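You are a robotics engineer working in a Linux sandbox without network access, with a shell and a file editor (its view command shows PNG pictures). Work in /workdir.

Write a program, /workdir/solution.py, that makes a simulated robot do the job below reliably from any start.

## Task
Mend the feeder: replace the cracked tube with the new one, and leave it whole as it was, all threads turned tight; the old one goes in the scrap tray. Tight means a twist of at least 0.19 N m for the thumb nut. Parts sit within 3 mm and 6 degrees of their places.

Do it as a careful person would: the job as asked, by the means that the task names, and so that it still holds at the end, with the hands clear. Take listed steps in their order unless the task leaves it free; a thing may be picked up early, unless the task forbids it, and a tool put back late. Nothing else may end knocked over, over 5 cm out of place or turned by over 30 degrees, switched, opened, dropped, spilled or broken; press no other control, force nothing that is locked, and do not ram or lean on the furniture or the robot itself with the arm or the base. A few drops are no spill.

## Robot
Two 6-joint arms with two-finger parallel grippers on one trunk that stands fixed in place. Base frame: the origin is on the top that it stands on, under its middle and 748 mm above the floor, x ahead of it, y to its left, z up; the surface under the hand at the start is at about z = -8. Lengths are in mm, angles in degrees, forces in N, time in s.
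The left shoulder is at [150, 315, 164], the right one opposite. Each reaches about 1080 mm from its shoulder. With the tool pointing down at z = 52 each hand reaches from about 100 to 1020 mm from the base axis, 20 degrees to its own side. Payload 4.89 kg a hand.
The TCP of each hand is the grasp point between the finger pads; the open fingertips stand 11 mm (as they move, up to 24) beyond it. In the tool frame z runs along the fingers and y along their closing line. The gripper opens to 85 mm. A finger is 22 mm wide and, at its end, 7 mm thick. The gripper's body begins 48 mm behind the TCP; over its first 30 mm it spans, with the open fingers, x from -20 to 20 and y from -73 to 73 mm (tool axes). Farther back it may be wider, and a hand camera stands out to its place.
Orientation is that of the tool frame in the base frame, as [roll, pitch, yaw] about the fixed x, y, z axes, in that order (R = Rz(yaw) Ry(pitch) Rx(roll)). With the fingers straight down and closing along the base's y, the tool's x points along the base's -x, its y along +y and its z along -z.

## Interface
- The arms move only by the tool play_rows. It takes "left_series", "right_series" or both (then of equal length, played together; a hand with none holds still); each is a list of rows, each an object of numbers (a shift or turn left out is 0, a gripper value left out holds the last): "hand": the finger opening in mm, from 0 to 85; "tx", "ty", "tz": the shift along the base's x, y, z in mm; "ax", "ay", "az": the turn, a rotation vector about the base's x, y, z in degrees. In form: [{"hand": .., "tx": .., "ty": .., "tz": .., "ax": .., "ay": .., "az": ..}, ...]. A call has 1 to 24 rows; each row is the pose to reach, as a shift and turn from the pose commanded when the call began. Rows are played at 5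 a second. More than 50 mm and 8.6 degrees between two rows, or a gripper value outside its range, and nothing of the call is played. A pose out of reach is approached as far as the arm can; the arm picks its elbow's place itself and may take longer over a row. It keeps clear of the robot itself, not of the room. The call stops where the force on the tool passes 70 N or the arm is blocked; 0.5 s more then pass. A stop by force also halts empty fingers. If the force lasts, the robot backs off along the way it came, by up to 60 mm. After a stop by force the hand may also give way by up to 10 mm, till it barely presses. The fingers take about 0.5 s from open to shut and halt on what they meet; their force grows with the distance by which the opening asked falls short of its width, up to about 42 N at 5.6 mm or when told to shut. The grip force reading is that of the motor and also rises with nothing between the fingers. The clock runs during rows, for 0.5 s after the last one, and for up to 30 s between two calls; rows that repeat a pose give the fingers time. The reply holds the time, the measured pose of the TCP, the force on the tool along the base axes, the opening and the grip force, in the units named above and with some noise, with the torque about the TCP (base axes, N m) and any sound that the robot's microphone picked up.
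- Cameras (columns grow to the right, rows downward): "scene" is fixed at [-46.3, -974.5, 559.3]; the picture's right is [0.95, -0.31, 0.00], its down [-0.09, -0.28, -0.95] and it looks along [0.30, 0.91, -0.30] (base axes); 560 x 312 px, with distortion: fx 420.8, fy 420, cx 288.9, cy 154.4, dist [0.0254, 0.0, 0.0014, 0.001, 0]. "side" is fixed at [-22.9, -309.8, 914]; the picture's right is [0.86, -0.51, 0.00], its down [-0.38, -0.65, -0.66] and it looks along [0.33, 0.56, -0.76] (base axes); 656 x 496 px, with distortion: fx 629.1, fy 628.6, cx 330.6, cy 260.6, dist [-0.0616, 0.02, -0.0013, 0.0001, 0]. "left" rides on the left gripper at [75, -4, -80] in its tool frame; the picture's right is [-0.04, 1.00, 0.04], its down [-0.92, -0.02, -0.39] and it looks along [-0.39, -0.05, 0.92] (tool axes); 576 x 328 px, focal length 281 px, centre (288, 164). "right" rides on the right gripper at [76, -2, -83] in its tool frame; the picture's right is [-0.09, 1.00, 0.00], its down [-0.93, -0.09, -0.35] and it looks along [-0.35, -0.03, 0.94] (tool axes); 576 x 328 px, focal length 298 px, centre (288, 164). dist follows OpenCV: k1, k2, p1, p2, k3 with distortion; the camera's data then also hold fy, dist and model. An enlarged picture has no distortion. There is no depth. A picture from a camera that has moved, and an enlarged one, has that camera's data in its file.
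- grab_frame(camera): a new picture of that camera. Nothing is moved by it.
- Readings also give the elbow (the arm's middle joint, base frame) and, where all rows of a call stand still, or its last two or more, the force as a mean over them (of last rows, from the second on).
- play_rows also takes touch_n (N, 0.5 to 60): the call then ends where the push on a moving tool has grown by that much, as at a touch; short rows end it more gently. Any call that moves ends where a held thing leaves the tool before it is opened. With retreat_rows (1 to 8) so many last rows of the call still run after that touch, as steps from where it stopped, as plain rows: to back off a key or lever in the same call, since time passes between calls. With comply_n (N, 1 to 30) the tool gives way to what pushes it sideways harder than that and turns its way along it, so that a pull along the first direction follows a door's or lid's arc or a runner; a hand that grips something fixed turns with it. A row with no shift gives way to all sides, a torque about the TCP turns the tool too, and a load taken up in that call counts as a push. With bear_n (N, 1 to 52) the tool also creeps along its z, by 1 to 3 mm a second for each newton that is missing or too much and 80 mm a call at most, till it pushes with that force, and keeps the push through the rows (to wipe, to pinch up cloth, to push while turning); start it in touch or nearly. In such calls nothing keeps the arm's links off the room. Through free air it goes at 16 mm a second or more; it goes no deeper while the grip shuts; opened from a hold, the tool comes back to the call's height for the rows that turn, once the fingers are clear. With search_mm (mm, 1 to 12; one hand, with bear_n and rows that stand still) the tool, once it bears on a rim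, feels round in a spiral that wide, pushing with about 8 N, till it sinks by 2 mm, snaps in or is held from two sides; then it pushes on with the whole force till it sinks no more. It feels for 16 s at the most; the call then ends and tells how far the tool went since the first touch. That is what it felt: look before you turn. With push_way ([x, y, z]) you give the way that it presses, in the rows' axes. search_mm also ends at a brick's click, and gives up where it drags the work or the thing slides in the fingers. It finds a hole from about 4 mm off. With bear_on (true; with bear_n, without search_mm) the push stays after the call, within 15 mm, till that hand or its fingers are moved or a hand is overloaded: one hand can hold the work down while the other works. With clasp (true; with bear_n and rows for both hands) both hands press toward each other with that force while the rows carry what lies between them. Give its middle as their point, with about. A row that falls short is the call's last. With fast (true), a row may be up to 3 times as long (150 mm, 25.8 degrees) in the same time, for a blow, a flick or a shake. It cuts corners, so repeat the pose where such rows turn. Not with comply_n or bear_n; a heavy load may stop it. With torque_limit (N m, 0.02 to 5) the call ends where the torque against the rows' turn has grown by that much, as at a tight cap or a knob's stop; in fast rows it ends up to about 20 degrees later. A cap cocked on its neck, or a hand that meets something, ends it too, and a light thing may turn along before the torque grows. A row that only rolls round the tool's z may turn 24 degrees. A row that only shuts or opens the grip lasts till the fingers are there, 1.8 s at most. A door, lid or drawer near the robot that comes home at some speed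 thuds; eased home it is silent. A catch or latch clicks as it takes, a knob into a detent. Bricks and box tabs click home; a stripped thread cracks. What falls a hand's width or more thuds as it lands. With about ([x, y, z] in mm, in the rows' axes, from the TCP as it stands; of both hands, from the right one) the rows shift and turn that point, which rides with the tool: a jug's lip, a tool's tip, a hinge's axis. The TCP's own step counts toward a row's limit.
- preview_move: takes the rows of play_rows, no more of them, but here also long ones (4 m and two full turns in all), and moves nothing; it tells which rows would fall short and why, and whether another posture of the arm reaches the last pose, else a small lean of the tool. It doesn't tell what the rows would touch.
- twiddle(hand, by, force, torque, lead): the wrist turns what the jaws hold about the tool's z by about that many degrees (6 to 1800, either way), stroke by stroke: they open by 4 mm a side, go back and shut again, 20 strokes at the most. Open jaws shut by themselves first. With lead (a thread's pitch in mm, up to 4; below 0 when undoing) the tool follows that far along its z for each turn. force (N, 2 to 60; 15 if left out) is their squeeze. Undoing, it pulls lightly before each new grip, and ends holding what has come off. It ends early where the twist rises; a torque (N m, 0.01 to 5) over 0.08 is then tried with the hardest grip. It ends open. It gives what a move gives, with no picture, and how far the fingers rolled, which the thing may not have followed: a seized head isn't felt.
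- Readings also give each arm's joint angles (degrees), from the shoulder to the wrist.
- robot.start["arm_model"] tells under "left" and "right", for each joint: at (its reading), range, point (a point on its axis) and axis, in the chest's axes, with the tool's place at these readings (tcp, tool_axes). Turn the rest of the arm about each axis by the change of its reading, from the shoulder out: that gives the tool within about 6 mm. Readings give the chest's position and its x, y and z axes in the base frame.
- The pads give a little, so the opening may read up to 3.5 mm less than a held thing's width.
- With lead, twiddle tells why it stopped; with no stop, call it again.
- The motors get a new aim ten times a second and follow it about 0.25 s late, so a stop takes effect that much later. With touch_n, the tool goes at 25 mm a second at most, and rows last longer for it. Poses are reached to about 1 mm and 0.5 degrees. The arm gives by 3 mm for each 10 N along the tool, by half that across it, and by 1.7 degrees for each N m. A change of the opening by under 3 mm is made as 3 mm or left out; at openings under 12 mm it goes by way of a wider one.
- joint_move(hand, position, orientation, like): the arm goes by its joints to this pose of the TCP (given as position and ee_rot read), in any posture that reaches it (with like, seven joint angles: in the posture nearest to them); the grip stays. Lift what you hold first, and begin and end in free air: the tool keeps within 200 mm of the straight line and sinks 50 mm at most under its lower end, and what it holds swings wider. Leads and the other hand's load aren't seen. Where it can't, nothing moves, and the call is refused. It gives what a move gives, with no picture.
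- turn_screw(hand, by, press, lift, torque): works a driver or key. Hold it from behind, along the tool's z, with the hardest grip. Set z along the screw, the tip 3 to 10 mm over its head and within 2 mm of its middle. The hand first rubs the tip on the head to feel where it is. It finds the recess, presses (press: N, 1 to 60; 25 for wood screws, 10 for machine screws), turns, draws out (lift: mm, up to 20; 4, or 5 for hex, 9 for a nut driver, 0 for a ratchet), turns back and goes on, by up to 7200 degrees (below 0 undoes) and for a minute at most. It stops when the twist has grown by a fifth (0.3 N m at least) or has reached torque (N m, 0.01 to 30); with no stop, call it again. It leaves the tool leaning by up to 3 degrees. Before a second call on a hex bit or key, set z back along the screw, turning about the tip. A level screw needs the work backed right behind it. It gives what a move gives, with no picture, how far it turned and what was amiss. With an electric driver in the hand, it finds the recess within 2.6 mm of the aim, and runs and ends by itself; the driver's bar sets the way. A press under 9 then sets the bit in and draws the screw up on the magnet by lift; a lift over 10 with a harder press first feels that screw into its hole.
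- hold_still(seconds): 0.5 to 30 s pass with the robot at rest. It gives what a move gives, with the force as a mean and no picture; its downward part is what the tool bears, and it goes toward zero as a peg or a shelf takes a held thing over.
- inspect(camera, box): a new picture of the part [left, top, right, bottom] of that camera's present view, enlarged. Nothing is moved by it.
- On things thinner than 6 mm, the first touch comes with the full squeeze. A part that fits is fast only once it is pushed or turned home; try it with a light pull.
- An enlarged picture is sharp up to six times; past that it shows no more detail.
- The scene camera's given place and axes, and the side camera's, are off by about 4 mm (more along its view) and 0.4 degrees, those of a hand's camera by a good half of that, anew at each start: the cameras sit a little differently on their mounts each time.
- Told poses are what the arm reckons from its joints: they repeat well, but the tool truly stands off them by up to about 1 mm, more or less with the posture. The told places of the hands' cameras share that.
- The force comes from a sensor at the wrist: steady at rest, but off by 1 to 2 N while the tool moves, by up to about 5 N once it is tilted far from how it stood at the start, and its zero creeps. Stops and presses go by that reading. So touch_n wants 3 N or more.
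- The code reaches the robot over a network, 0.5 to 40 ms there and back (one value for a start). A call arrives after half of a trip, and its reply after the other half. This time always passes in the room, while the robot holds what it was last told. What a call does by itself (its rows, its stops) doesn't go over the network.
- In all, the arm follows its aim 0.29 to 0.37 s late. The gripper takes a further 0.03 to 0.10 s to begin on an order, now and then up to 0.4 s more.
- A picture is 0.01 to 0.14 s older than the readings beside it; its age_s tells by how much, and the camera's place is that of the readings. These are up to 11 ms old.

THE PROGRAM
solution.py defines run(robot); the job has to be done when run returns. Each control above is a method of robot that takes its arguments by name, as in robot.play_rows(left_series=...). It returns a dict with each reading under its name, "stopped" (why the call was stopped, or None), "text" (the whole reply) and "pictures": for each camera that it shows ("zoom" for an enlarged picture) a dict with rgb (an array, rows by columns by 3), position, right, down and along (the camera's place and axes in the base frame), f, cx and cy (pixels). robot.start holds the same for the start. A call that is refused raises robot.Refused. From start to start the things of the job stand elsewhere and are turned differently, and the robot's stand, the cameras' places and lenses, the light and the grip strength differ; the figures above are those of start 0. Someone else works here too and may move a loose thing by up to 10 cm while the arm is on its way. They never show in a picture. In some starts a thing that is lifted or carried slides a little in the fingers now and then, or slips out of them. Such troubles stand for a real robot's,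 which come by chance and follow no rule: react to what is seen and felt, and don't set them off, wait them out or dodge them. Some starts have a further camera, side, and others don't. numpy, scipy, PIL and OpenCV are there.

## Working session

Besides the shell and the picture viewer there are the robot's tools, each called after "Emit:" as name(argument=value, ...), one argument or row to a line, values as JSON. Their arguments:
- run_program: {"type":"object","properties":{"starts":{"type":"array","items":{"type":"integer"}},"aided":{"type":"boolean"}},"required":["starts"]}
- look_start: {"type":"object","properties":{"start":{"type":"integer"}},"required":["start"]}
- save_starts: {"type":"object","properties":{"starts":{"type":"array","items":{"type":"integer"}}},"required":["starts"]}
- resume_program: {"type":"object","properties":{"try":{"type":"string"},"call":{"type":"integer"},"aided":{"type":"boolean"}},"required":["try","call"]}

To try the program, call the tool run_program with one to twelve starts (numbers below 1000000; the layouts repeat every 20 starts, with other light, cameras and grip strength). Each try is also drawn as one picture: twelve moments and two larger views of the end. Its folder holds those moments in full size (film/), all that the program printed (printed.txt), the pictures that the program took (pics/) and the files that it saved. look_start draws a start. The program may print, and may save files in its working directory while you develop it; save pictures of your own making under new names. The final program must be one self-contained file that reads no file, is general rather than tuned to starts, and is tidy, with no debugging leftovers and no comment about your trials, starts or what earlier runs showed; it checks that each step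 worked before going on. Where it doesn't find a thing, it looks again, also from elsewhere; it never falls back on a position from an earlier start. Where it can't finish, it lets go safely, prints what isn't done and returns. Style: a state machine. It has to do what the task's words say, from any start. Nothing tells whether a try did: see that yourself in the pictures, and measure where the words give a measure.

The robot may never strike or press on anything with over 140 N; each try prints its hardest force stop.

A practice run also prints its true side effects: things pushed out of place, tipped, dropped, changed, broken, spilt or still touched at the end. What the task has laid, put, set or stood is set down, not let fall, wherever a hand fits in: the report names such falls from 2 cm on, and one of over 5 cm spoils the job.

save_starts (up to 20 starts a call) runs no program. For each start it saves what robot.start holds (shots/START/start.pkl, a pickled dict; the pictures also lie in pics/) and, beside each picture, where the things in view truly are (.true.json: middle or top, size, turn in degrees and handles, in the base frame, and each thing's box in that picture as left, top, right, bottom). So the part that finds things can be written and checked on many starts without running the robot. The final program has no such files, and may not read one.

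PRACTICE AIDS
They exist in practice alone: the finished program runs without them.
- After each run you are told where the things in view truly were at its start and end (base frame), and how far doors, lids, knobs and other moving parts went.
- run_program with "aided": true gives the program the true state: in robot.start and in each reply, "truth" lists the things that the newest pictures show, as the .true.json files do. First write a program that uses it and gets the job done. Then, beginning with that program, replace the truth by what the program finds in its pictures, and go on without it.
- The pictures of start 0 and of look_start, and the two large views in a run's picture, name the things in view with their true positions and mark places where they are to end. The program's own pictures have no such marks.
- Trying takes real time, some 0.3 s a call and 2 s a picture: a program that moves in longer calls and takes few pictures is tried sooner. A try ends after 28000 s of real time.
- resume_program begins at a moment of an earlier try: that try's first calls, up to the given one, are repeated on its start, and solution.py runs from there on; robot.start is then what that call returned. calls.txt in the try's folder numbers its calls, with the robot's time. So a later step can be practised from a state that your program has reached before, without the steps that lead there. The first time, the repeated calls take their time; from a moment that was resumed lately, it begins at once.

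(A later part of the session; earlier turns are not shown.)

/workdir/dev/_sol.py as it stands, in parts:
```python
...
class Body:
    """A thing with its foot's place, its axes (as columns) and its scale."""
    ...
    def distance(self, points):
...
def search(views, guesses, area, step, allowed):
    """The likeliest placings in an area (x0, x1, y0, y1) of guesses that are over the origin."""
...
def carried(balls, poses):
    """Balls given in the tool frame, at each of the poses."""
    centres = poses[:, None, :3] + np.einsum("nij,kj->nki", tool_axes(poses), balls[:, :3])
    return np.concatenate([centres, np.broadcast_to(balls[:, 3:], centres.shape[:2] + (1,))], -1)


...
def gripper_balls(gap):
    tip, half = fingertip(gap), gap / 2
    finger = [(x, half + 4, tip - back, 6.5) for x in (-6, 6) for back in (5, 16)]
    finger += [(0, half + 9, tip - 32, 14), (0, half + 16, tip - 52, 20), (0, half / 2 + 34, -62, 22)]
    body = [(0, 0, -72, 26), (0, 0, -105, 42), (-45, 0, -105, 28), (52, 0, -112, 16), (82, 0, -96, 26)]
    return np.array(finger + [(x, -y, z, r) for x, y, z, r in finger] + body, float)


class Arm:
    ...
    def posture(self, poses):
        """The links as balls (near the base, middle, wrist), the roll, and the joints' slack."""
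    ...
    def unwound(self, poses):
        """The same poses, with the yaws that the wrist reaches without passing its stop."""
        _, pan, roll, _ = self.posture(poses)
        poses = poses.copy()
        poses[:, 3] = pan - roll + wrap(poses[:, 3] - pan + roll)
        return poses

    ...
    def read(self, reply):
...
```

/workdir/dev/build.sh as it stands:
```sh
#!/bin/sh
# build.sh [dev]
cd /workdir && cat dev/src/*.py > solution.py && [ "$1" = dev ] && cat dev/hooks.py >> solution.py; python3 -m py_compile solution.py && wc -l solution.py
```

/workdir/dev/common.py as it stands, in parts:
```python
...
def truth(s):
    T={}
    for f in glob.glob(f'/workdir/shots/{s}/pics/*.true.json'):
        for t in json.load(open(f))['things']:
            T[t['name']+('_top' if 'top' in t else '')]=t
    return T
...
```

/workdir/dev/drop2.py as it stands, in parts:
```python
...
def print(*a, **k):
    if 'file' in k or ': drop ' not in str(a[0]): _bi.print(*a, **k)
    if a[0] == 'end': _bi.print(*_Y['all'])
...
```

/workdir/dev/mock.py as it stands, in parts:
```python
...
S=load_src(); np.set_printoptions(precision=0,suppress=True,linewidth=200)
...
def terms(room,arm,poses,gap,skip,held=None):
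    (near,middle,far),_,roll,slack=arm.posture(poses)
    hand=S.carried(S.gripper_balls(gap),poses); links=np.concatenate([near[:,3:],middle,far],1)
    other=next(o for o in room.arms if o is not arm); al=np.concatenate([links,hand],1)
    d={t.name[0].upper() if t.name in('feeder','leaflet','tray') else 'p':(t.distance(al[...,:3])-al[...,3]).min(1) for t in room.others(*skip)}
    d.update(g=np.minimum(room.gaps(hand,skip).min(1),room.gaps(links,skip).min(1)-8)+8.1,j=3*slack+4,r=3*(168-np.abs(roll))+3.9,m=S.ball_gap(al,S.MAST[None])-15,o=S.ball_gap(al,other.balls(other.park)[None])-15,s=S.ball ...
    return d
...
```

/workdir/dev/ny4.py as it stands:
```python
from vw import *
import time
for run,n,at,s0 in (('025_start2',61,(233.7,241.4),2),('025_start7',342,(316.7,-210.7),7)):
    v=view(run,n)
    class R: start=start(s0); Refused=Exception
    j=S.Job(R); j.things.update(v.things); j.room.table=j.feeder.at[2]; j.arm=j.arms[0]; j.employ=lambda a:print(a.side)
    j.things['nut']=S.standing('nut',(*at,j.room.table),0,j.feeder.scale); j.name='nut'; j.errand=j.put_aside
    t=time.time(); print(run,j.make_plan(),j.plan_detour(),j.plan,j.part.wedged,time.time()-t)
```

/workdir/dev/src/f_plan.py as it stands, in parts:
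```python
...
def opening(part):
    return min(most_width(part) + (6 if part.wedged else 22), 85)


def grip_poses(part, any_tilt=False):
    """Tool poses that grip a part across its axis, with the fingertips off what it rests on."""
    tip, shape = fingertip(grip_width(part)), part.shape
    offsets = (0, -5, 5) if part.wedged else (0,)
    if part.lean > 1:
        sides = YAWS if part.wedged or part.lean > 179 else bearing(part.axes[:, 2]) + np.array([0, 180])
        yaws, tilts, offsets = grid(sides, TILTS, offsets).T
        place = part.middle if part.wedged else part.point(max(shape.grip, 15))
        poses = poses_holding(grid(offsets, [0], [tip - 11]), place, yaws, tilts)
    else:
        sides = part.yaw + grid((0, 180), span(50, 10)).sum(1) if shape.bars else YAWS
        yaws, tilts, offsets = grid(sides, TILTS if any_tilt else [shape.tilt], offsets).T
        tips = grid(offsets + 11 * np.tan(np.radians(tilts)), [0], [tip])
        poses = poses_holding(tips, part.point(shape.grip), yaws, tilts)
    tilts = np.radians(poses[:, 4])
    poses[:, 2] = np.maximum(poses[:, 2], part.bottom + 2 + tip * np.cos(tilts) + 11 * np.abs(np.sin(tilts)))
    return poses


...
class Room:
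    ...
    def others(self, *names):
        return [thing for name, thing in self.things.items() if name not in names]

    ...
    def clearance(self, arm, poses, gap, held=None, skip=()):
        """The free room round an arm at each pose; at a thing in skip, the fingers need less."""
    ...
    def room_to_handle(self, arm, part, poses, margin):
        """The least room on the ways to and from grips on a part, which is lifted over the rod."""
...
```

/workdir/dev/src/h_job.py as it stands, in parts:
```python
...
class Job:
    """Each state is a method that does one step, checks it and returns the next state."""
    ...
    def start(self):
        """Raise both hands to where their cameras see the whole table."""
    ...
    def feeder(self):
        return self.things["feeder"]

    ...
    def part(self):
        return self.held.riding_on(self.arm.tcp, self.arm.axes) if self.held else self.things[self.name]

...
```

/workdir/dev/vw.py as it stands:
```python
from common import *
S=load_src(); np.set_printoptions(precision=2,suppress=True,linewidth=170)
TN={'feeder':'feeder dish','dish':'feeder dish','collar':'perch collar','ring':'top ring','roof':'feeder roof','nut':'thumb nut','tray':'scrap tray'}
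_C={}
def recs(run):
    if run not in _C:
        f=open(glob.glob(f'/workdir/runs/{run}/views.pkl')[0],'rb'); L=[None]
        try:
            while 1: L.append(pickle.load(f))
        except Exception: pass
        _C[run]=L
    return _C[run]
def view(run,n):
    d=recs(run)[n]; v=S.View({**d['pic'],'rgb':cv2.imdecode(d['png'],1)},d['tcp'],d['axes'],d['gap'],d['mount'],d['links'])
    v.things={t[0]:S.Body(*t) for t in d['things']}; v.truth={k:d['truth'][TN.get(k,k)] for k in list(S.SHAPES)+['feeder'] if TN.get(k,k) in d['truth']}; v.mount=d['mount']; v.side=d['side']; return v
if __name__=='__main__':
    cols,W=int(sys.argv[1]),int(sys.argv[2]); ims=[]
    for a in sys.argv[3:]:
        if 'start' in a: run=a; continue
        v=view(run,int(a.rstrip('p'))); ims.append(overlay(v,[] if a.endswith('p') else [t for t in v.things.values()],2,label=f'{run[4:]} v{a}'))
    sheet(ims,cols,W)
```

```bash
cd /workdir/dev; sed -n '/^def terms/,/^[a-zA-Z]/p' mock.py | head -20; cat >> ny4.py <<'E'
    room=j.room; part=S.replace(j.part,wedged=True)
    for arm in j.arms:
        P=arm.unwound(S.grip_poses(part,True)); c=room.room_to_handle(arm,part,P,-100); i=c.argmax(); P=P[i:i+1]; print(arm.side,c[i],P)
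        H=S.carried(S.gripper_balls(S.opening(part)),P)[0]
        for t in room.others('nut'):
            d=t.distance(H[:,:3])-H[:,3]
            if d.min()<10: print('  ',t.name,d.min(),d.argmin(),'nutgap',t.distance(part.middle)-12*part.scale, t.scale,t.yaw, v.truth.get(t.name))
E
python3 ny4.py
```

```text
def terms(room,arm,poses,gap,skip,held=None):
    (near,middle,far),_,roll,slack=arm.posture(poses)
    hand=S.carried(S.gripper_balls(gap),poses); links=np.concatenate([near[:,3:],middle,far],1)
    other=next(o for o in room.arms if o is not arm); al=np.concatenate([links,hand],1)
    d={t.name[0].upper() if t.name in('feeder','leaflet','tray') else 'p':(t.distance(al[...,:3])-al[...,3]).min(1) for t in room.others(*skip)}
    d.update(g=np.minimum(room.gaps(hand,skip).min(1),room.gaps(links,skip).min(1)-8)+8.1,j=3*slack+4,r=3*(168-np.abs(roll))+3.9,m=S.ball_gap(al,S.MAST[None])-15,o=S.ball_gap(al,other.balls(other.park)[None])-15,s=S.ball_gap(np.concatenate([far[:,4:],hand],1),near)-15)
    return d
def why(j,part,P=None):
025_start2 False False None False 1.8363473415374756
right -3.9677275847359983 [[233.7  233.24  25.87 -90.   -15.  ]]
   tray -1.5870910338943993 9 nutgap -3.321089335675854 1.115927827921199 4.288601006134446 None
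left -3.9677275847360383 [[233.7  233.24  25.87 -90.   -15.  ]]
   tray -1.5870910338944153 9 nutgap -3.321089335675854 1.115927827921199 4.288601006134446 None
025_start7 False False None False 1.666285514831543
right -8.702819610268286 [[ 309.04 -207.91   22.66  -20.     15.  ]]
   feeder -3.9148769133226295 18 nutgap 7.024670520452322 1.0188256426305264 90.0 {'name': 'feeder dish', 'centre': [234.0, -165.0, 81.0], 'size': [147.0, 143.0, 173.0], 'yaw': -89.0, 'tilt': 0, 'foot_top_z': [-6.0, 167.0]}
   leaflet -1.6929322690843094 7 nutgap -4.012482599407299 1.0749275916209462 -20.11371498852966 None
left -8.70281961026825 [[ 309.04 -207.91   22.66  -20.     15.  ]]
   feeder -3.914876913322523 18 nutgap 7.024670520452322 1.0188256426305264 90.0 {'name': 'feeder dish', 'centre': [234.0, -165.0, 81.0], 'size': [147.0, 143.0, 173.0], 'yaw': -89.0, 'tilt': 0, 'foot_top_z': [-6.0, 167.0]}
   leaflet -1.6929322690843094 7 nutgap -4.012482599407299 1.0749275916209462 -20.11371498852966 None
```

```bash
cd /workdir/dev; sed -i 's/offsets = (0, -5, 5) if part.wedged else (0,)/offsets = span(7 * part.wedged, 3.5)/' src/f_plan.py; python3 ny4.py | cut -c1-200; awk 'length>120{print FILENAME": "FNR}' src/*.py; nproc; cat st.sh mc.sh; (time python3 mock.py 0) 2>&1 | tail -26 | cut -c1-170
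```

```text
right
025_start2 False True Transfer(grip=array([233.7 , 231.31,  25.87, -90.  , -15.  ]), place=array([260.  , -50.  ,  -2.03]), yaw=np.float64(-89.99999999999999)) True 2.5668904781341553
right 0.8483787339226279 [[233.7  231.31  25.87 -90.   -15.  ]]
   tray 0.33935149356905114 9 nutgap -3.321089335675854 1.115927827921199 4.288601006134446 None
left 0.8483787339225879 [[233.7  231.31  25.87 -90.   -15.  ]]
   tray 0.33935149356903516 9 nutgap -3.321089335675854 1.115927827921199 4.288601006134446 None
025_start7 False False None False 2.8394153118133545
right -7.383657474370824 [[ 310.4  -208.41   22.66  -20.     15.  ]]
   feeder -5.0721751985139285 18 nutgap 7.024670520452322 1.0188256426305264 90.0 {'name': 'feeder dish', 'centre': [234.0, -165.0, 81.0], 'size': [147.0, 143.0, 173.0], 'yaw': -89.0, 'tilt': 0, 'foot
   leaflet -2.9534629897483295 7 nutgap -4.012482599407299 1.0749275916209462 -20.11371498852966 None
left -7.383657474370868 [[ 310.4  -208.41   22.66  -20.     15.  ]]
   feeder -5.0721751985139925 18 nutgap 7.024670520452322 1.0188256426305264 90.0 {'name': 'feeder dish', 'centre': [234.0, -165.0, 81.0], 'size': [147.0, 143.0, 173.0], 'yaw': -89.0, 'tilt': 0, 'foot
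   leaflet -2.9534629897483473 7 nutgap -4.012482599407299 1.0749275916209462 -20.11371498852966 None
2
#!/bin/bash
# planner stress test: moved parts
seq 0 19 | OMP_NUM_THREADS=1 OPENBLAS_NUM_THREADS=1 xargs -P $(nproc) -I{} python stress.py 0 {} $1 > st.out 2>&1
grep -v STAT st.out | cut -c1-170 | head -${2:-60}
grep STAT st.out | sed 's/STAT //' | tr ';' '\n' | sed 's/^ //' | sort | uniq -c | tr -s ' ' | tr '\n' ','
#!/bin/bash
# mc.sh NAME N
export OMP_NUM_THREADS=1 OPENBLAS_NUM_THREADS=1
n=$(( $2 / 2 )); for i in 0 1; do python mc.py "$1" $((i*n)) $((i*n+n)) > /tmp/mc$i.out 2>&1 & sleep 1; done; wait; cat /tmp/mc[01].out > mc.out; cut -d' ' -f1 mc.out | sort | uniq -c
0 sim 315 cpu 12 l cal5 l l l l l l l l l l l l
1 sim 320 cpu 14 l cal5 l l l l l l l l l l l l
2 sim 317 cpu 14 l cal5 l l l l l l l l l l l l
3 sim 310 cpu 13 r cal5 r r r r r r r r r r r r
4 sim 351 cpu 14 l cal5 l l l l l l-cra r cal5 r r r r r r r
5 sim 316 cpu 12 r cal5 r r r r r r r r r r r r
6 sim 337 cpu 13 l cal5 l l l l l l l l l l l l
7 sim 341 cpu 12 r cal4 r r r r r r r r r r r r
8 sim 315 cpu 13 l cal5 l l l l l l-cra r-cra l-cra r-cra l l l l l l l
9 sim 312 cpu 13 r cal5 r r r r r r r r r r r r
10 sim 313 cpu 12 l cal4 l l l l l l l l l l l l
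11 sim 315 cpu 14 r cal5 r r r r r r r r r r r r
12 sim 316 cpu 13 r cal5 r r r r r r r r r r r r
13 sim 316 cpu 14 l cal5 l l l l l l l l l l l l
14 sim 310 cpu 13 l cal5 l l l l l l l l l l l l
15 sim 315 cpu 14 l cal5 l l l l l l l l l l l l
16 sim 335 cpu 14 l cal5 l l l l l l l l l l l l
17 sim 319 cpu 14 r cal5 r r r r r r r r r r r r
18 sim 347 cpu 15 l cal5 l l l l l l l l l l l l
19 sim 308 cpu 13 r cal5 r r r r r r r r r r r r

real	4m27.222s
user	4m20.608s
sys	0m2.149s
```

```bash
cd /workdir/dev; ./build.sh dev; cp -r src src_026; cat stress.py | head -40
```

```text
1912 solution.py
from common import *
import time,sys
S=load_src(); np.set_printoptions(precision=0,suppress=True,linewidth=200)
class Rb:
    class Refused(Exception): pass
def play_shifts(a,shifts,gap=None,**o):
    sh=np.array(shifts,float); assert len(sh)<=24
    a.aim,a.aim_axes=a.aim+sh[-1,:3],S.turn(sh[-1,3:])@a.aim_axes
    g=a.gap if gap is None else gap
    if sys._getframe(3).f_code.co_name=='grip': g=sys._getframe(3).f_locals['width']
    a.read({a.side+'_'+k:v for k,v in dict(position=a.aim,ee_rot=S.Rotation.from_matrix(a.aim_axes).as_euler('xyz',degrees=True),finger_gap=g,finger_force=42,contact_force=[0,0,0],moment=[0,0,0]).items()})
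    a.robot.t+=0.5+0.2*len(sh)
S.Arm.play_shifts=play_shifts
def feel(a,goal,step=5,force=6):
    c=sys._getframe(1).f_code.co_name
    up=15 if c=='set_down' else (13 if J.name=='nut' else 6) if step==3 else 0
    a.move(S.raised(goal,up),step); return up>0
S.Arm.feel=feel
S.Scout.view=lambda *a:None
def discover(sc):
    T=R.T; z=T['feeder dish']['foot_top_z'][0]; k=T['feeder dish']['size'][2]/171; L=T['leaflet']; y=T['scrap tray_top']
    j=lambda:np.r_[rng.uniform(-1,1,2)*JIT,0]
    sc.things.update(feeder=S.standing('feeder',[*T['feeder dish']['centre'][:2],z],0,k,S.FOUND_ORDER),
      leaflet=S.standing('leaflet',np.r_[L['centre'][:2],z]-S.heading(np.array(L['yaw']+90))*L['size'][1]/2,L['yaw']+90,L['size'][0]/414),
      tray=S.standing('tray',[*y['top'][:2],z],y['yaw'],y['size'][0]/108))
    sc.things['new tube']=S.standing('new tube',[*T['new tube']['centre'][:2],z],0,k); sc.room.table=z
    if JIT:
        n=rng.choice(['feeder','tray','new tube'])
        for _ in range(100):
            t=sc.things[n].moved(j())
            if sc.room.bareness(t.at[None],[n])[0]>t.shape.radius*t.scale+15: sc.things[n]=t; break
S.Scout.discover=discover
S.Scout.closely=lambda s,t,*a:(1,t); S.Scout.align_cameras=lambda s:None; S.Job.confirm=lambda j,n:None
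S.sight=lambda v,t,*a:(1,S.replace(t,axes=S.turn([0,0,R.yaw])) if t.name=='collar' and t.at[2]>30 else t)
S.best_match=lambda v,g,*a:(1,g[0]); S.register=lambda v,c,f,r:(R.note.append(f'cal{len(v)}') or f,[np.zeros(6)]); S.support=lambda v,t,*a:1-(t.name=='collar')*abs(S.wrap(t.yaw-R.yaw,180))
S.Job.gauge=lambda j:None; S.Job.inspect_feeder=lambda j:len(j.feeder.parts)>1 and j.detach()
def spin(j):
    P=np.tile(j.arm.pose,(36,1)); P[:,3]=S.YAWS; P=j.arm.unwound(P); c=j.room.clearance(j.arm,P,40,skip=['nut'])
    c=c[np.abs(j.arm.posture(P)[2])<164].min()
    if c<10: R.note.append(f'SPIN{c:.0f}')
```

Emit:
run_program(
  starts=[90,91,92,93,94,95,96,97,98,99,100,108],
)

```text
start 90: the program ran to its end; ended at 700 s after 469 calls; force stops 0; side effects: none; picture: runs/026_start90/film.png
truly, at the start (base frame, mm): feeder dish middle [202.0, 262.0, 82.0], turned -86.0 degrees; new tube middle [183.0, 24.0, 24.0], turned -73.0 degrees; perch collar middle [202.0, 262.0, 74.0], turned -86.0 degrees; short tube middle [202.0, 262.0, 98.0], turned -86.0 degrees; feeder roof middle [202.0, 262.0, 137.0], turned -85.0 degrees; thumb nut middle [202.0, 262.0, 171.0], turned -85.0 degrees; cracked tube middle [202.0, 262.0, 41.0], turned -86.0 degrees; scrap tray top [265.0, 466.0, 1.0], turned -97.0 degrees; leaflet middle [516.0, 112.0, 138.0], turned -94.0 degrees; bird seed carton middle [523.0, 582.0, 90.0], turned -43.0 degrees
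truly, at the end (base frame, mm): feeder dish middle [198.0, 262.0, 82.0], turned -87.0 degrees; new tube middle [198.0, 261.0, 41.0], turned -70.0 degrees; perch collar middle [198.0, 261.0, 74.0], turned -86.0 degrees; short tube middle [198.0, 261.0, 98.0], turned -86.0 degrees; feeder roof middle [198.0, 261.0, 137.0], turned -86.0 degrees; thumb nut middle [198.0, 262.0, 171.0], turned -97.0 degrees; cracked tube middle [268.0, 469.0, 29.0], turned -116.0 degrees; scrap tray top [265.0, 466.0, 1.0], turned -97.0 degrees
scrap: the left arm fell short of its goal
end 699.9 469 74

start 91: the program ran to its end; ended at 642 s after 410 calls; force stops 0; side effects: none; picture: runs/026_start91/film.png
truly, at the start (base frame, mm): feeder dish middle [346.0, -65.0, 88.0], turned -143.0 degrees; new tube middle [246.0, -275.0, 27.0], turned -136.0 degrees; perch collar middle [346.0, -65.0, 80.0], turned -143.0 degrees; short tube middle [346.0, -65.0, 105.0], turned -143.0 degrees; feeder roof middle [346.0, -65.0, 147.0], turned -143.0 degrees; thumb nut middle [346.0, -65.0, 182.0], turned -143.0 degrees; cracked tube middle [346.0, -65.0, 45.0], turned -143.0 degrees; scrap tray top [279.0, 198.0, 2.0], turned -72.0 degrees; leaflet middle [568.0, 64.0, 137.0], turned -73.0 degrees; bird seed carton middle [477.0, 434.0, 59.0], turned -91.0 degrees; scrap tray middle [279.0, 198.0, 12.0], turned -72.0 degrees
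truly, at the end (base frame, mm): feeder dish middle [346.0, -65.0, 88.0], turned -143.0 degrees; new tube middle [347.0, -64.0, 45.0], turned -99.0 degrees; perch collar middle [346.0, -64.0, 80.0], turned -143.0 degrees; short tube middle [346.0, -63.0, 105.0], turned -143.0 degrees; feeder roof middle [347.0, -65.0, 147.0], turned -144.0 degrees; thumb nut middle [346.0, -65.0, 182.0], turned 33.0 degrees; cracked tube middle [277.0, 199.0, 31.0], turned -141.0 degrees; scrap tray top [279.0, 198.0, 2.0], turned -72.0 degrees
end 641.3 410 60

start 92: the program ran to its end; ended at 596 s after 408 calls; force stops 0; side effects: none; picture: runs/026_start92/film.png
truly, at the start (base frame, mm): feeder dish middle [303.0, -14.0, 85.0], turned -81.0 degrees; new tube middle [280.0, -199.0, 26.0], turned 98.0 degrees; perch collar middle [303.0, -14.0, 77.0], turned -81.0 degrees; short tube middle [303.0, -14.0, 101.0], turned -81.0 degrees; feeder roof middle [303.0, -14.0, 141.0], turned -81.0 degrees; thumb nut middle [303.0, -14.0, 175.0], turned -81.0 degrees; cracked tube middle [303.0, -14.0, 43.0], turned -81.0 degrees; scrap tray top [273.0, 330.0, 2.0], turned -82.0 degrees; leaflet middle [554.0, 57.0, 138.0], turned -94.0 degrees; bird seed carton middle [628.0, 501.0, 82.0], turned -92.0 degrees
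truly, at the end (base frame, mm): feeder dish middle [302.0, -14.0, 85.0], turned -81.0 degrees; new tube middle [303.0, -14.0, 43.0], turned 17.0 degrees; perch collar middle [303.0, -14.0, 76.0], turned -81.0 degrees; short tube middle [304.0, -15.0, 101.0], turned -81.0 degrees; feeder roof middle [303.0, -14.0, 141.0], turned -81.0 degrees; thumb nut middle [302.0, -14.0, 175.0], turned 176.0 degrees; cracked tube middle [274.0, 327.0, 31.0], turned -80.0 degrees; scrap tray top [273.0, 330.0, 2.0], turned -82.0 degrees
end 595.4 408 60

start 93: the program ran to its end; ended at 656 s after 429 calls; force stops 0; side effects: none; picture: runs/026_start93/film.png
truly, at the start (base frame, mm): feeder dish middle [225.0, 90.0, 80.0], turned -82.0 degrees; new tube middle [372.0, 34.0, 22.0], turned 40.0 degrees; perch collar middle [225.0, 90.0, 72.0], turned -82.0 degrees; short tube middle [225.0, 90.0, 96.0], turned -82.0 degrees; feeder roof middle [225.0, 90.0, 135.0], turned -82.0 degrees; thumb nut middle [225.0, 90.0, 168.0], turned -82.0 degrees; cracked tube middle [225.0, 90.0, 39.0], turned -82.0 degrees; scrap tray top [341.0, 359.0, -2.0], turned -114.0 degrees; bird seed carton middle [625.0, 542.0, 89.0], turned -57.0 degrees; leaflet middle [578.0, 54.0, 127.0], turned -90.0 degrees
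truly, at the end (base frame, mm): feeder dish middle [224.0, 91.0, 80.0], turned -83.0 degrees; new tube middle [224.0, 91.0, 39.0], turned -43.0 degrees; perch collar middle [224.0, 90.0, 72.0], turned -83.0 degrees; feeder roof middle [224.0, 91.0, 135.0], turned -82.0 degrees; thumb nut middle [224.0, 91.0, 168.0], turned -173.0 degrees; cracked tube middle [340.0, 358.0, 26.0], turned -112.0 degrees; scrap tray top [341.0, 359.0, -2.0], turned -114.0 degrees
pick: the fingers did not close on the short tube
end 655.3 429 75

start 94: the program ran to its end; ended at 615 s after 403 calls; force stops 0; side effects: none; picture: runs/026_start94/film.png
truly, at the start (base frame, mm): feeder dish middle [319.0, 84.0, 86.0], turned -74.0 degrees; new tube middle [251.0, -93.0, 23.0], turned 100.0 degrees; perch collar middle [319.0, 84.0, 77.0], turned -74.0 degrees; short tube middle [319.0, 84.0, 103.0], turned -74.0 degrees; feeder roof middle [319.0, 84.0, 147.0], turned -74.0 degrees; thumb nut middle [319.0, 84.0, 183.0], turned -74.0 degrees; cracked tube middle [319.0, 84.0, 41.0], turned -74.0 degrees; scrap tray top [337.0, 336.0, -4.0], turned -74.0 degrees; leaflet middle [599.0, 157.0, 135.0], turned -82.0 degrees; bird seed carton middle [626.0, 619.0, 89.0], turned -98.0 degrees
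truly, at the end (base frame, mm): feeder dish middle [318.0, 84.0, 86.0], turned -74.0 degrees; new tube middle [319.0, 84.0, 41.0], turned 26.0 degrees; perch collar middle [318.0, 84.0, 77.0], turned -75.0 degrees; short tube middle [318.0, 85.0, 103.0], turned -73.0 degrees; feeder roof middle [319.0, 84.0, 146.0], turned -72.0 degrees; thumb nut middle [318.0, 84.0, 183.0], turned -12.0 degrees; cracked tube middle [337.0, 335.0, 27.0], turned -74.0 degrees; scrap tray top [338.0, 336.0, -4.0], turned -74.0 degrees
end 614.4 403 60

start 95: the program ran to its end; ended at 634 s after 434 calls; force stops 0; side effects: none; picture: runs/026_start95/film.png
truly, at the start (base frame, mm): feeder dish middle [302.0, 149.0, 78.0], turned -73.0 degrees; new tube middle [229.0, -25.0, 20.0], turned 68.0 degrees; perch collar middle [302.0, 149.0, 69.0], turned -73.0 degrees; short tube middle [302.0, 149.0, 94.0], turned -73.0 degrees; feeder roof middle [302.0, 149.0, 133.0], turned -73.0 degrees; thumb nut middle [302.0, 149.0, 167.0], turned -73.0 degrees; cracked tube middle [302.0, 149.0, 36.0], turned -73.0 degrees; scrap tray top [318.0, 486.0, -4.0], turned -104.0 degrees; bird seed carton middle [564.0, 654.0, 78.0], turned -19.0 degrees; leaflet middle [572.0, 164.0, 128.0], turned -92.0 degrees; scrap tray middle [318.0, 486.0, 6.0], turned -104.0 degrees
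truly, at the end (base frame, mm): feeder dish middle [300.0, 149.0, 78.0], turned -74.0 degrees; new tube middle [301.0, 150.0, 37.0], turned -9.0 degrees; perch collar middle [300.0, 149.0, 69.0], turned -75.0 degrees; short tube middle [301.0, 149.0, 94.0], turned -70.0 degrees; feeder roof middle [300.0, 149.0, 133.0], turned -74.0 degrees; thumb nut middle [300.0, 149.0, 167.0], turned -167.0 degrees; cracked tube middle [319.0, 484.0, 24.0], turned -73.0 degrees; scrap tray top [318.0, 486.0, -4.0], turned -104.0 degrees
end 633.9 434 63

start 96: the program ran to its end; ended at 637 s after 413 calls; force stops 0; side effects: none; picture: runs/026_start96/film.png
truly, at the start (base frame, mm): feeder dish middle [277.0, 120.0, 94.0], turned -112.0 degrees; new tube middle [258.0, -85.0, 31.0], turned 97.0 degrees; perch collar middle [277.0, 120.0, 85.0], turned -112.0 degrees; short tube middle [277.0, 120.0, 112.0], turned -112.0 degrees; feeder roof middle [277.0, 120.0, 155.0], turned -112.0 degrees; thumb nut middle [277.0, 120.0, 193.0], turned -112.0 degrees; cracked tube middle [277.0, 120.0, 49.0], turned -112.0 degrees; scrap tray top [294.0, 405.0, 4.0], turned -73.0 degrees; bird seed carton middle [566.0, 656.0, 94.0], turned -100.0 degrees; leaflet middle [568.0, 197.0, 136.0], turned -84.0 degrees
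truly, at the end (base frame, mm): feeder dish middle [277.0, 120.0, 94.0], turned -112.0 degrees; new tube middle [278.0, 120.0, 49.0], turned 164.0 degrees; perch collar middle [278.0, 120.0, 85.0], turned -113.0 degrees; short tube middle [278.0, 121.0, 112.0], turned -108.0 degrees; feeder roof middle [277.0, 120.0, 155.0], turned -112.0 degrees; thumb nut middle [277.0, 120.0, 193.0], turned -83.0 degrees; cracked tube middle [295.0, 403.0, 35.0], turned -118.0 degrees; scrap tray top [294.0, 405.0, 4.0], turned -73.0 degrees
end 636.5 413 60

start 97: the program ran to its end; ended at 729 s after 489 calls; force stops 0; side effects: none; picture: runs/026_start97/film.png
truly, at the start (base frame, mm): feeder dish middle [251.0, -163.0, 87.0], turned -27.0 degrees; new tube middle [92.0, -212.0, 25.0], turned -126.0 degrees; perch collar middle [251.0, -163.0, 78.0], turned -27.0 degrees; short tube middle [251.0, -163.0, 104.0], turned -27.0 degrees; feeder roof middle [251.0, -163.0, 145.0], turned -27.0 degrees; thumb nut middle [251.0, -163.0, 181.0], turned -27.0 degrees; cracked tube middle [251.0, -163.0, 43.0], turned -27.0 degrees; scrap tray top [357.0, 131.0, 0.0], turned -74.0 degrees; leaflet middle [570.0, -223.0, 127.0], turned -84.0 degrees
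truly, at the end (base frame, mm): feeder dish middle [251.0, -162.0, 87.0], turned -27.0 degrees; new tube middle [250.0, -162.0, 43.0], turned -153.0 degrees; perch collar middle [251.0, -162.0, 78.0], turned -27.0 degrees; short tube middle [251.0, -163.0, 103.0], turned -26.0 degrees; feeder roof middle [251.0, -163.0, 145.0], turned -24.0 degrees; thumb nut middle [251.0, -162.0, 181.0], turned 132.0 degrees; cracked tube middle [355.0, 131.0, 29.0], turned -27.0 degrees; scrap tray top [357.0, 132.0, 0.0], turned -74.0 degrees
mount: the feeder is not where it was
end 728.4 489 72

start 98: the program ran to its end; ended at 680 s after 442 calls; force stops 0; side effects: none; picture: runs/026_start98/film.png
truly, at the start (base frame, mm): feeder dish middle [218.0, 151.0, 91.0], turned -101.0 degrees; new tube middle [210.0, -50.0, 26.0], turned 38.0 degrees; perch collar middle [218.0, 151.0, 81.0], turned -101.0 degrees; short tube middle [218.0, 151.0, 109.0], turned -101.0 degrees; feeder roof middle [218.0, 151.0, 153.0], turned -101.0 degrees; thumb nut middle [218.0, 151.0, 190.0], turned -101.0 degrees; cracked tube middle [218.0, 151.0, 45.0], turned -101.0 degrees; scrap tray top [284.0, 377.0, -2.0], turned -81.0 degrees; bird seed carton middle [563.0, 525.0, 58.0], turned 145.0 degrees; leaflet middle [517.0, 161.0, 131.0], turned -87.0 degrees
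truly, at the end (base frame, mm): feeder dish middle [218.0, 151.0, 91.0], turned -101.0 degrees; new tube middle [217.0, 150.0, 45.0], turned 57.0 degrees; perch collar middle [218.0, 151.0, 81.0], turned -101.0 degrees; short tube middle [217.0, 151.0, 108.0], turned -98.0 degrees; feeder roof middle [217.0, 151.0, 152.0], turned -99.0 degrees; thumb nut middle [218.0, 151.0, 190.0], turned -40.0 degrees; cracked tube middle [285.0, 372.0, 30.0], turned -100.0 degrees; scrap tray top [284.0, 377.0, -2.0], turned -81.0 degrees
end 679.9 442 61

start 99: the program ran to its end; ended at 748 s after 490 calls; force stops 0; side effects: none; picture: runs/026_start99/film.png
truly, at the start (base frame, mm): feeder dish middle [298.0, -19.0, 83.0], turned -82.0 degrees; new tube middle [352.0, -344.0, 24.0], turned 67.0 degrees; perch collar middle [298.0, -19.0, 75.0], turned -82.0 degrees; short tube middle [298.0, -19.0, 100.0], turned -82.0 degrees; feeder roof middle [298.0, -19.0, 140.0], turned -82.0 degrees; thumb nut middle [298.0, -19.0, 175.0], turned -82.0 degrees; cracked tube middle [298.0, -19.0, 41.0], turned -82.0 degrees; scrap tray top [252.0, 199.0, -1.0], turned -83.0 degrees; bird seed carton middle [542.0, 383.0, 85.0], turned -34.0 degrees; leaflet middle [551.0, -142.0, 138.0], turned -84.0 degrees
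truly, at the end (base frame, mm): feeder dish middle [298.0, -20.0, 83.0], turned -83.0 degrees; new tube middle [298.0, -19.0, 41.0], turned 74.0 degrees; perch collar middle [297.0, -19.0, 75.0], turned -83.0 degrees; short tube middle [297.0, -20.0, 100.0], turned -84.0 degrees; feeder roof middle [298.0, -20.0, 140.0], turned -164.0 degrees; thumb nut middle [298.0, -20.0, 175.0], turned 23.0 degrees; cracked tube middle [253.0, 198.0, 28.0], turned -82.0 degrees; scrap tray top [253.0, 199.0, -1.0], turned -83.0 degrees
pick: the fingers did not close on the collar
mount: the part slipped out of the fingers
end 747.1 490 88

start 100: the program ran to its end; ended at 648 s after 424 calls; force stops 0; side effects: none; picture: runs/026_start100/film.png
truly, at the start (base frame, mm): feeder dish middle [209.0, 158.0, 77.0], turned -110.0 degrees; new tube middle [308.0, -21.0, 20.0], turned 160.0 degrees; perch collar middle [209.0, 158.0, 69.0], turned -110.0 degrees; short tube middle [209.0, 158.0, 93.0], turned -110.0 degrees; feeder roof middle [209.0, 158.0, 132.0], turned -110.0 degrees; thumb nut middle [209.0, 158.0, 166.0], turned -110.0 degrees; cracked tube middle [209.0, 158.0, 36.0], turned -110.0 degrees; scrap tray top [228.0, 362.0, -4.0], turned -82.0 degrees; bird seed carton middle [477.0, 613.0, 80.0], turned -46.0 degrees; leaflet middle [489.0, 49.0, 122.0], turned -77.0 degrees
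truly, at the end (base frame, mm): feeder dish middle [208.0, 158.0, 77.0], turned -110.0 degrees; new tube middle [207.0, 158.0, 36.0], turned -130.0 degrees; perch collar middle [207.0, 157.0, 69.0], turned -110.0 degrees; short tube middle [207.0, 158.0, 93.0], turned -110.0 degrees; feeder roof middle [208.0, 157.0, 132.0], turned -112.0 degrees; thumb nut middle [208.0, 158.0, 166.0], turned -59.0 degrees; cracked tube middle [230.0, 357.0, 24.0], turned -81.0 degrees; scrap tray top [228.0, 362.0, -4.0], turned -82.0 degrees
end 648.0 424 60

start 108: the program ran to its end; ended at 675 s after 427 calls; force stops 0; side effects: none; picture: runs/026_start108/film.png
truly, at the start (base frame, mm): feeder dish middle [253.0, 155.0, 87.0], turned -124.0 degrees; new tube middle [208.0, -33.0, 25.0], turned 84.0 degrees; perch collar middle [253.0, 155.0, 78.0], turned -124.0 degrees; short tube middle [253.0, 155.0, 104.0], turned -124.0 degrees; feeder roof middle [253.0, 155.0, 145.0], turned -124.0 degrees; thumb nut middle [253.0, 155.0, 181.0], turned -124.0 degrees; cracked tube middle [253.0, 155.0, 43.0], turned -124.0 degrees; scrap tray top [346.0, 361.0, 0.0], turned -102.0 degrees; leaflet middle [520.0, -46.0, 121.0], turned -108.0 degrees
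truly, at the end (base frame, mm): feeder dish middle [253.0, 155.0, 87.0], turned -124.0 degrees; new tube middle [252.0, 154.0, 43.0], turned 142.0 degrees; perch collar middle [253.0, 155.0, 78.0], turned -125.0 degrees; short tube middle [253.0, 155.0, 104.0], turned -124.0 degrees; feeder roof middle [253.0, 154.0, 145.0], turned -124.0 degrees; thumb nut middle [253.0, 155.0, 181.0], turned 103.0 degrees; cracked tube middle [346.0, 354.0, 29.0], turned -94.0 degrees; scrap tray top [346.0, 361.0, 0.0], turned -102.0 degrees
pick: the hand met something on its way to the new tube
end 674.5 427 81
```

```bash
cd /workdir/dev; cat tw.py; python3 tw.py $(cd ../runs; ls -d 026_*); grep -n -B12 -A14 "!! scrap" ../runs/026_start90/log.txt | sed 's/  */ /g' | cut -c1-170
```

```text
import re,sys
for run in sys.argv[1:]:
    st=None; out=''; prev=''
    for l in open(f'/workdir/runs/{run}/log.txt'):
        if l.startswith('STATE'):
            if st=='tighten': print(run[-3:],out)
            st=l.split()[1]; out=l.split()[3]+' '+prev+' |'
        m=re.search(r' (\w+)<\S+ n\d+ \[(.*?)\] g(\S+) F\[(.*?)\] M(\S+)',l)
        if m:
            p=[float(x) for x in m[2].split()]; F=[round(float(x)) for x in m[4].split()]
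            prev=f" {p[3]:.0f}:{m[5].replace('0.','.')}" if m[1]=='roll' else f" {m[1][0]}{F}{m[5].replace('0.','.')}".replace(', ',',')
            out+=prev
100 #402  70:.12 | 67:.10 64:.13 62:.18 59:.20 56:.21 55:.24 52:.22 51:.28 49:.27 46:.26 45:.37 n[3,-4,0].10 n[-1,0,1].15 s[0,0,0]-.01 r[0,0,-1]-.02
108 #407  -37:.14 | -40:.16 -43:.19 -46:.21 -48:.24 -50:.24 -52:.27 -54:.29 -56:.31 -58:.35 -60:.37 n[-1,2,1].34 n[0,0,0].26 s[0,0,0].01 r[0,-1,0].00
t90 #441  15:.11 | 12:.11 9:.13 6:.16 3:.19 0:.16 -3:.10 -6:.08 -9:.12 -12:.20 -14:.21 -16:.16 -18:.23 -20:.25 -22:.24 -24:.28 -26:.17 -28:.29 -30:.30 n[-1,0,1].24 s[0,0,0].00 r[0,0,0].00
t91 #387  138:.09 | 135:.08 132:.13 129:.13 126:.15 123:.18 120:.21 118:.23 116:.25 114:.26 112:.29 110:.30 108:.35 106:.35 n[0,0,0].34 s[0,0,0].02 r[0,0,0].00
t92 #386  107:.10 | 104:.13 100:.15 98:.16 95:.17 92:.21 90:.22 88:.25 86:.24 84:.25 82:.31 80:.30 78:.28 n[2,0,1].00 s[0,0,0]-.02 r[0,0,0]-.03
t93 #408  3:.16 | -0:.18 -4:.18 -6:.21 -8:.25 -10:.27 -12:.31 -14:.33 -16:.23 -18:.23 -20:.25 n[2,-2,0].19 n[-1,0,0].06 s[0,0,-1]-.01 r[1,-1,0]-.03
t94 #384  50:.12 | 47:.13 44:.19 41:.23 39:.25 37:.29 35:.31 33:.32 31:.35 30:.38 n[0,0,0].29 s[0,0,0]-.02 r[0,0,0]-.01
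t95 #412  -82:.13 | -85:.15 -88:.18 -91:.12 -94:.19 -97:.19 -100:.29 -102:.30 -104:.33 -106:.25 -108:.23 -110:.45 n[1,-4,0].04 n[1,-1,0]-.06 s[0,0,0].00 r[0,0,-1]-.02
t96 #390  52:.10 | 49:.12 46:.14 43:.10 40:.13 37:.19 34:.23 32:.25 30:.28 28:.30 26:.30 24:.33 22:.34 n[3,2,0].28 n[0,0,0].23 s[-1,1,0].00 r[0,1,0]-.01
t97 #467  93:.14 | 90:.16 87:.17 84:.21 82:.24 80:.24 78:.27 76:.19 74:.29 72:.32 70:-.07 n[-1,3,0]-.08 n[-2,1,3].07 n[2,2,0].00 s[0,0,0].00 r[0,0,0].00
t98 #422  50:.09 | 48:.11 44:.14 42:.15 39:.20 36:.22 35:.24 33:.26 30:.30 29:.32 27:.36 n[0,0,0].30 s[0,0,0].00 r[0,0,-1]-.02
t99 #446  7:.11 | 4:.14 1:.16 -2:.18 -5:.21 -7:.22 -9:.24 -10:.25 -13:.28 -15:.23 -17:.21 -19:.20 n[1,3,0].10 n[0,0,0].11 s[0,0,0].00 206:-.01 r[0,0,0]-.01 s[0,3,0]-.01 n[-2,-1,9].03 n[-2,-1,10].02 204:.20 200:.16 198:.20 195:.15 191:.15 188:.20 186:.32 184:.25 182:.33 180:.33 n[-2,-2,10].25 178:.38 n[-1,0,4].31 n[3,0,0].13 n[0,1,0].19 s[0,0,-1].00 r[0,0,-1].00
173- r#143 t252 l feel<reach_for n20 [202.8 253.8 60.9 99.6 45.2] g69.5/0 F[0.4 0. 0.4] M0.04 
174- r#144 t254 l set_gap<grip n2 [202.9 253.7 61.1 100.1 45.2] g47.5/41 F[ 0.4 -0.4 0.3] M0.05 
175-STATE lift cracked tube #144 t254
176- r#145 t255 l feel<lift n2 [202.9 253.7 68.9 100.1 45.2] g47.5/41 F[ 0.3 -0.3 -0.5] M0.03 
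177- r#146 t258 l lift<<module> n14 [202.6 253.8 233.1 100.1 45.2] g47.5/41 F[ 0.2 0.5 -1.1] M0.03 
178-STATE scrap cracked tube #146 t258
179- r#147 t260 l travel<carry_over n2 [202.2 253.7 273.1 100.1 45.2] g47.5/41 F[ 0.3 0. -0.6] M0.03 
180- r#148 t262 l travel<carry_over n9 [265.3 457.9 119.4 100.2 45.1] g47.5/41 F[ 0.4 0.3 -0.7] M0.06 
181- sight v25 0.82 tray mid [267. 467.7 11.5] lean 0.0 yaw -6 moved [3.1 2.2 0. ] 
182- gauge v26 cracked tube mid [264.4 465.8 100.1] lean 0.5 yaw -85 change(tool) [-0.3 -0.4 -0.2] 
183- r#151 t263 l set_down<scrap n1 [264.4 457.5 118.3 100.1 45.1] g47.5/41 F[ 0.4 -0.1 -0.5] M0.07 
184- r#152 t267 l feel<set_down n18 [265. 457.4 48.6 100.2 45.1] g47.5/41 F[0.2 0.9 0.4] M0.04 
185: !! scrap Trouble('the left arm fell short of its goal')
186-STATE recover cracked tube #152 t267
187-STATE lift cracked tube #152 t267
188- r#153 t268 l feel<lift n2 [264.8 457.4 56.2 100.2 45.2] g47.5/41 F[ 0.2 0.4 -1.3] M0.02 
189- r#154 t269 l lift<free_hand n2 [264.1 457.3 76.8 100.2 45.2] g47.5/41 F[-0.2 0.4 0. ] M-0.01 
190- plan left cracked tube (array([264.1, 457.3, 76.8, 100.2, 45.2]), array([235. , 125. , -3.6]), 100)
191-STATE put_aside cracked tube #154 t269
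192- r#155 t274 l travel<carry_over n15 [235.4 117.7 339.7 100.1 45.3] g47.5/41 F[ 0.5 0.4 -0.9] M0.05 
193- r#156 t276 l travel<carry_over n8 [236.1 117.3 113.9 100.1 45.2] g47.5/41 F[ 0.4 0. -0.3] M0.07 
194- gauge v27 cracked tube mid [235.6 125.3 94.9] lean 0.0 yaw -86 change(tool) [-0.3 -0.6 -0.2] 
195- r#158 t277 l set_down<put_aside n1 [235.2 117.3 113.7 100.1 45.2] g47.5/41 F[0.4 0. 0.1] M0.06 
196- r#159 t281 l feel<set_down n17 [235.2 117.1 44.4 100.2 45.3] g47.2/40 F[0.5 0.1 1.1] M0.06 stopped in row 16 (left hand): the force 
197- r#160 t282 l set_gap<let_go n2 [235.2 117.2 44.3 100.1 45.3] g69.2/0 F[ 0.3 0.5 -0.1] M0.07 
198- r#161 t284 l release<set_down n5 [247. 47.7 114.5 100.1 45.2] g69.2/0 F[ 0.2 0.6 -0.6] M0.03 
199- r#162 t286 l free_hand<recover n7 [259.4 -22.1 184.6 100.1 45.2] g69.2/0 F[-0.1 0.1 -0.7] M-0.02 
```

```bash
cd /workdir/dev; ls ../runs/026_start90; grep -E "^ *15[12]\b" ../runs/026_start90/calls.txt | cut -c1-600;  grep -n -A8 "STATE scrap" ../runs/026_start90/log.txt | tail -9| sed 's/  */ /g' | cut -c1-170; grep "plan left cracked" ../runs/026_start90/log.txt | cut -c1-150
cat > ny5.py <<'E'
exec(open('mock.py').read().split("W='w' in")[0])
from vw import recs
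class R: start=start(10)
j=S.Job(R); d=recs('026_start90')[26]; j.things.update({t[0]:S.Body(*t) for t in d['things']}); j.room.table=j.feeder.at[2]
arm=j.arms[1]; P=np.array([[265,457.4,z,100.2,45.1] for z in (118,80,60,48,33)]); np.set_printoptions(precision=1)
print(j.room.clearance(arm,P,47,skip=['x'])); print(terms(j.room,arm,P,47,[])); print(arm.posture(P)[1:])
E
python3 ny5.py
```

```text
calls.txt
film
film.png
log.txt
pics
printed.txt
solution.py
views.pkl
151 263.2 s play_rows
152 267.1 s play_rows
226:STATE scrap cracked tube #183 t312
227- r#184 t314 l travel<carry_over n5 [239.3 119.7 219. -39.7 -45.1] g47.2/54 F[ 0.1 -0.4 -0.6] M-0.06 
228- r#185 t317 l travel<carry_over n12 [269.1 459.9 158.9 -69.8 -45.4] g47.2/53 F[-0.5 0.9 -1.3] M-0.05 
229- r#186 t318 l travel<carry_over n2 [270. 460.1 119.1 -69.8 -45.4] g47.2/53 F[-0.9 0.8 -0.6] M-0.11 
230- sight v39 0.94 tray mid [263.6 466.1 11.5] lean 0.0 yaw -7 moved [-3.7 -0.8 0. ] 
231- gauge v40 cracked tube mid [266.5 466.9 99.3] lean 0.4 yaw -116 change(tool) [ 0. -1. 0.] 
232- r#189 t319 l set_down<scrap n1 [270.7 460. 119. -69.9 -45.4] g47.2/53 F[-0.5 0.7 -0.9] M-0.08 
233- r#190 t323 l feel<set_down n18 [271.3 460.6 48.5 -69.9 -45.4] g47.2/53 F[-0.4 0.2 -0.1] M-0.08 stopped in row 17 (left hand): the force 
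234- r#191 t324 l set_gap<let_go n2 [271. 460. 48.6 -69.8 -45. ] g69.2/0 F[-1. 0.8 -1. ] M-0.11 
  plan left cracked tube None
  plan left cracked tube (array([203.5, 254.6,  61.1, 100. ,  45. ]), array([263.9, 465.5,   0.4]), 100)
  plan left cracked tube (array([264.1, 457.3,  76.8, 100.2,  45.2]), array([235. , 125. ,  -3.6]), 100)
  plan left cracked tube (array([240.2, 120.5,  44.6, -40. , -45. ]), array([267.3, 467. ,   0.4]), -70)
[-6.9 -7.4 -3.   9.   1.7]
{'F': array([75.5, 53.8, 34.6, 23.4,  9.8]), 'L': array([151.2, 132.6, 122.8, 116.9, 109.6]), 'T': array([69.5, 36.9, 25.1, 17.1,  4.6]), 'p': array([-2.7, -2.9, -1.2,  5.7,  1.7]), 'g': array([ 5.4,  5.2,  6.9, 13.8,  9.8]), 'j': array([26. , 14.8,  9.8,  7.2,  4.4]), 'r': array([197.7, 197.7, 197.7, 197.7, 197.7]), 'm': array([138.3, 138.3, 138.3, 138.3, 138.3]), 'o': array([377.5, 358.5, 351.9, 350.4, 352.3]), 's': array([46.5, 23.3, 12.4,  6. , -0.9])}
(array([0.7, 0.7, 0.7, 0.7, 0.7]), array([-103.4, -103.4, -103.4, -103.4, -103.4]), array([7.3, 3.6, 1.9, 1.1, 0.1]))
```

```bash
cd /workdir/dev; python3 - <<'E'
import re,glob,collections
C=collections.Counter()
for f in glob.glob('/workdir/runs/02[2-6]_*/log.txt'):
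    for l in open(f):
        m=re.search(r' feel<(set_down|mount) n(\d+) .*?(stopped in row (\d+)|stopped.*|$)',l)
        if m: C[m[1], int(m[2])-int(m[4]) if m[4] else m[3][:30]]+=1
print(sorted(C.items(),key=str))
E
grep -h "fell short\|bare place" ../runs/02[2-6]_*/printed.txt | sort | uniq -c; grep -c . ../runs/026_start97/log.txt; grep -B6 -A3 "!! mount" ../runs/026_start97/log.txt | sed 's/  */ /g' | cut -c1-170;  grep -A14 "!! mount" ../runs/026_start97/log.txt | grep sight | sed 's/  */ /g' | cut -c1-170
```

```text
[(('mount', ''), 438), (('mount', 0), 188), (('mount', 1), 3), (('mount', 10), 2), (('mount', 11), 2), (('mount', 14), 7), (('mount', 15), 23), (('mount', 16), 4), (('mount', 17), 1), (('mount', 2), 30), (('mount', 3), 11), (('mount', 4), 2), (('mount', 7), 1), (('mount', 9), 1), (('set_down', ''), 1), (('set_down', 0), 15), (('set_down', 1), 264), (('set_down', 2), 1), (('set_down', 3), 2), (('set_down', 4), 5)]
      1 free_hand: the left arm fell short of its goal
      1 free_hand: the nut did not come down on a bare place
      1 put_aside: the nut did not come down on a bare place
      4 recover: the left arm fell short of its goal
      3 recover: the nut did not come down on a bare place
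      1 scrap: the left arm fell short of its goal
589
 r#226 t394 r feel<lift n2 [ 312.1 -306.2 38.7 110. 45. ] g50.4/41 F[-0.1 0.2 -0.1] M-0.03 
 r#227 t395 r lift<<module> n3 [ 312. -306. 63.9 110.1 44.9] g50.4/41 F[-0.1 -0.1 -0.4] M-0.05 
STATE mount short tube #227 t395
 r#228 t397 r travel<carry_over n6 [ 311.4 -305.9 231.6 110.1 44.9] g50.4/41 F[ 0.2 0.1 -0.4] M0.01 
 r#229 t398 r travel<carry_over n5 [ 251.7 -168.8 231.8 110. 44.9] g50.4/41 F[ 0.2 -0.1 -0.3] M0.01 
 sight v40 0.35 feeder mid [ 255.6 -158.9 86.7] lean 0.0 yaw -27 moved [5.8 3.8 0. ] 
 !! mount Trouble('the feeder is not where it was')
STATE recover short tube #230 t398
STATE lift short tube #230 t398
 r#231 t400 r feel<lift n2 [ 251.8 -168.8 239.3 110.1 44.9] g50.4/41 F[ 0.2 0.1 -0.1] M0.01 
```

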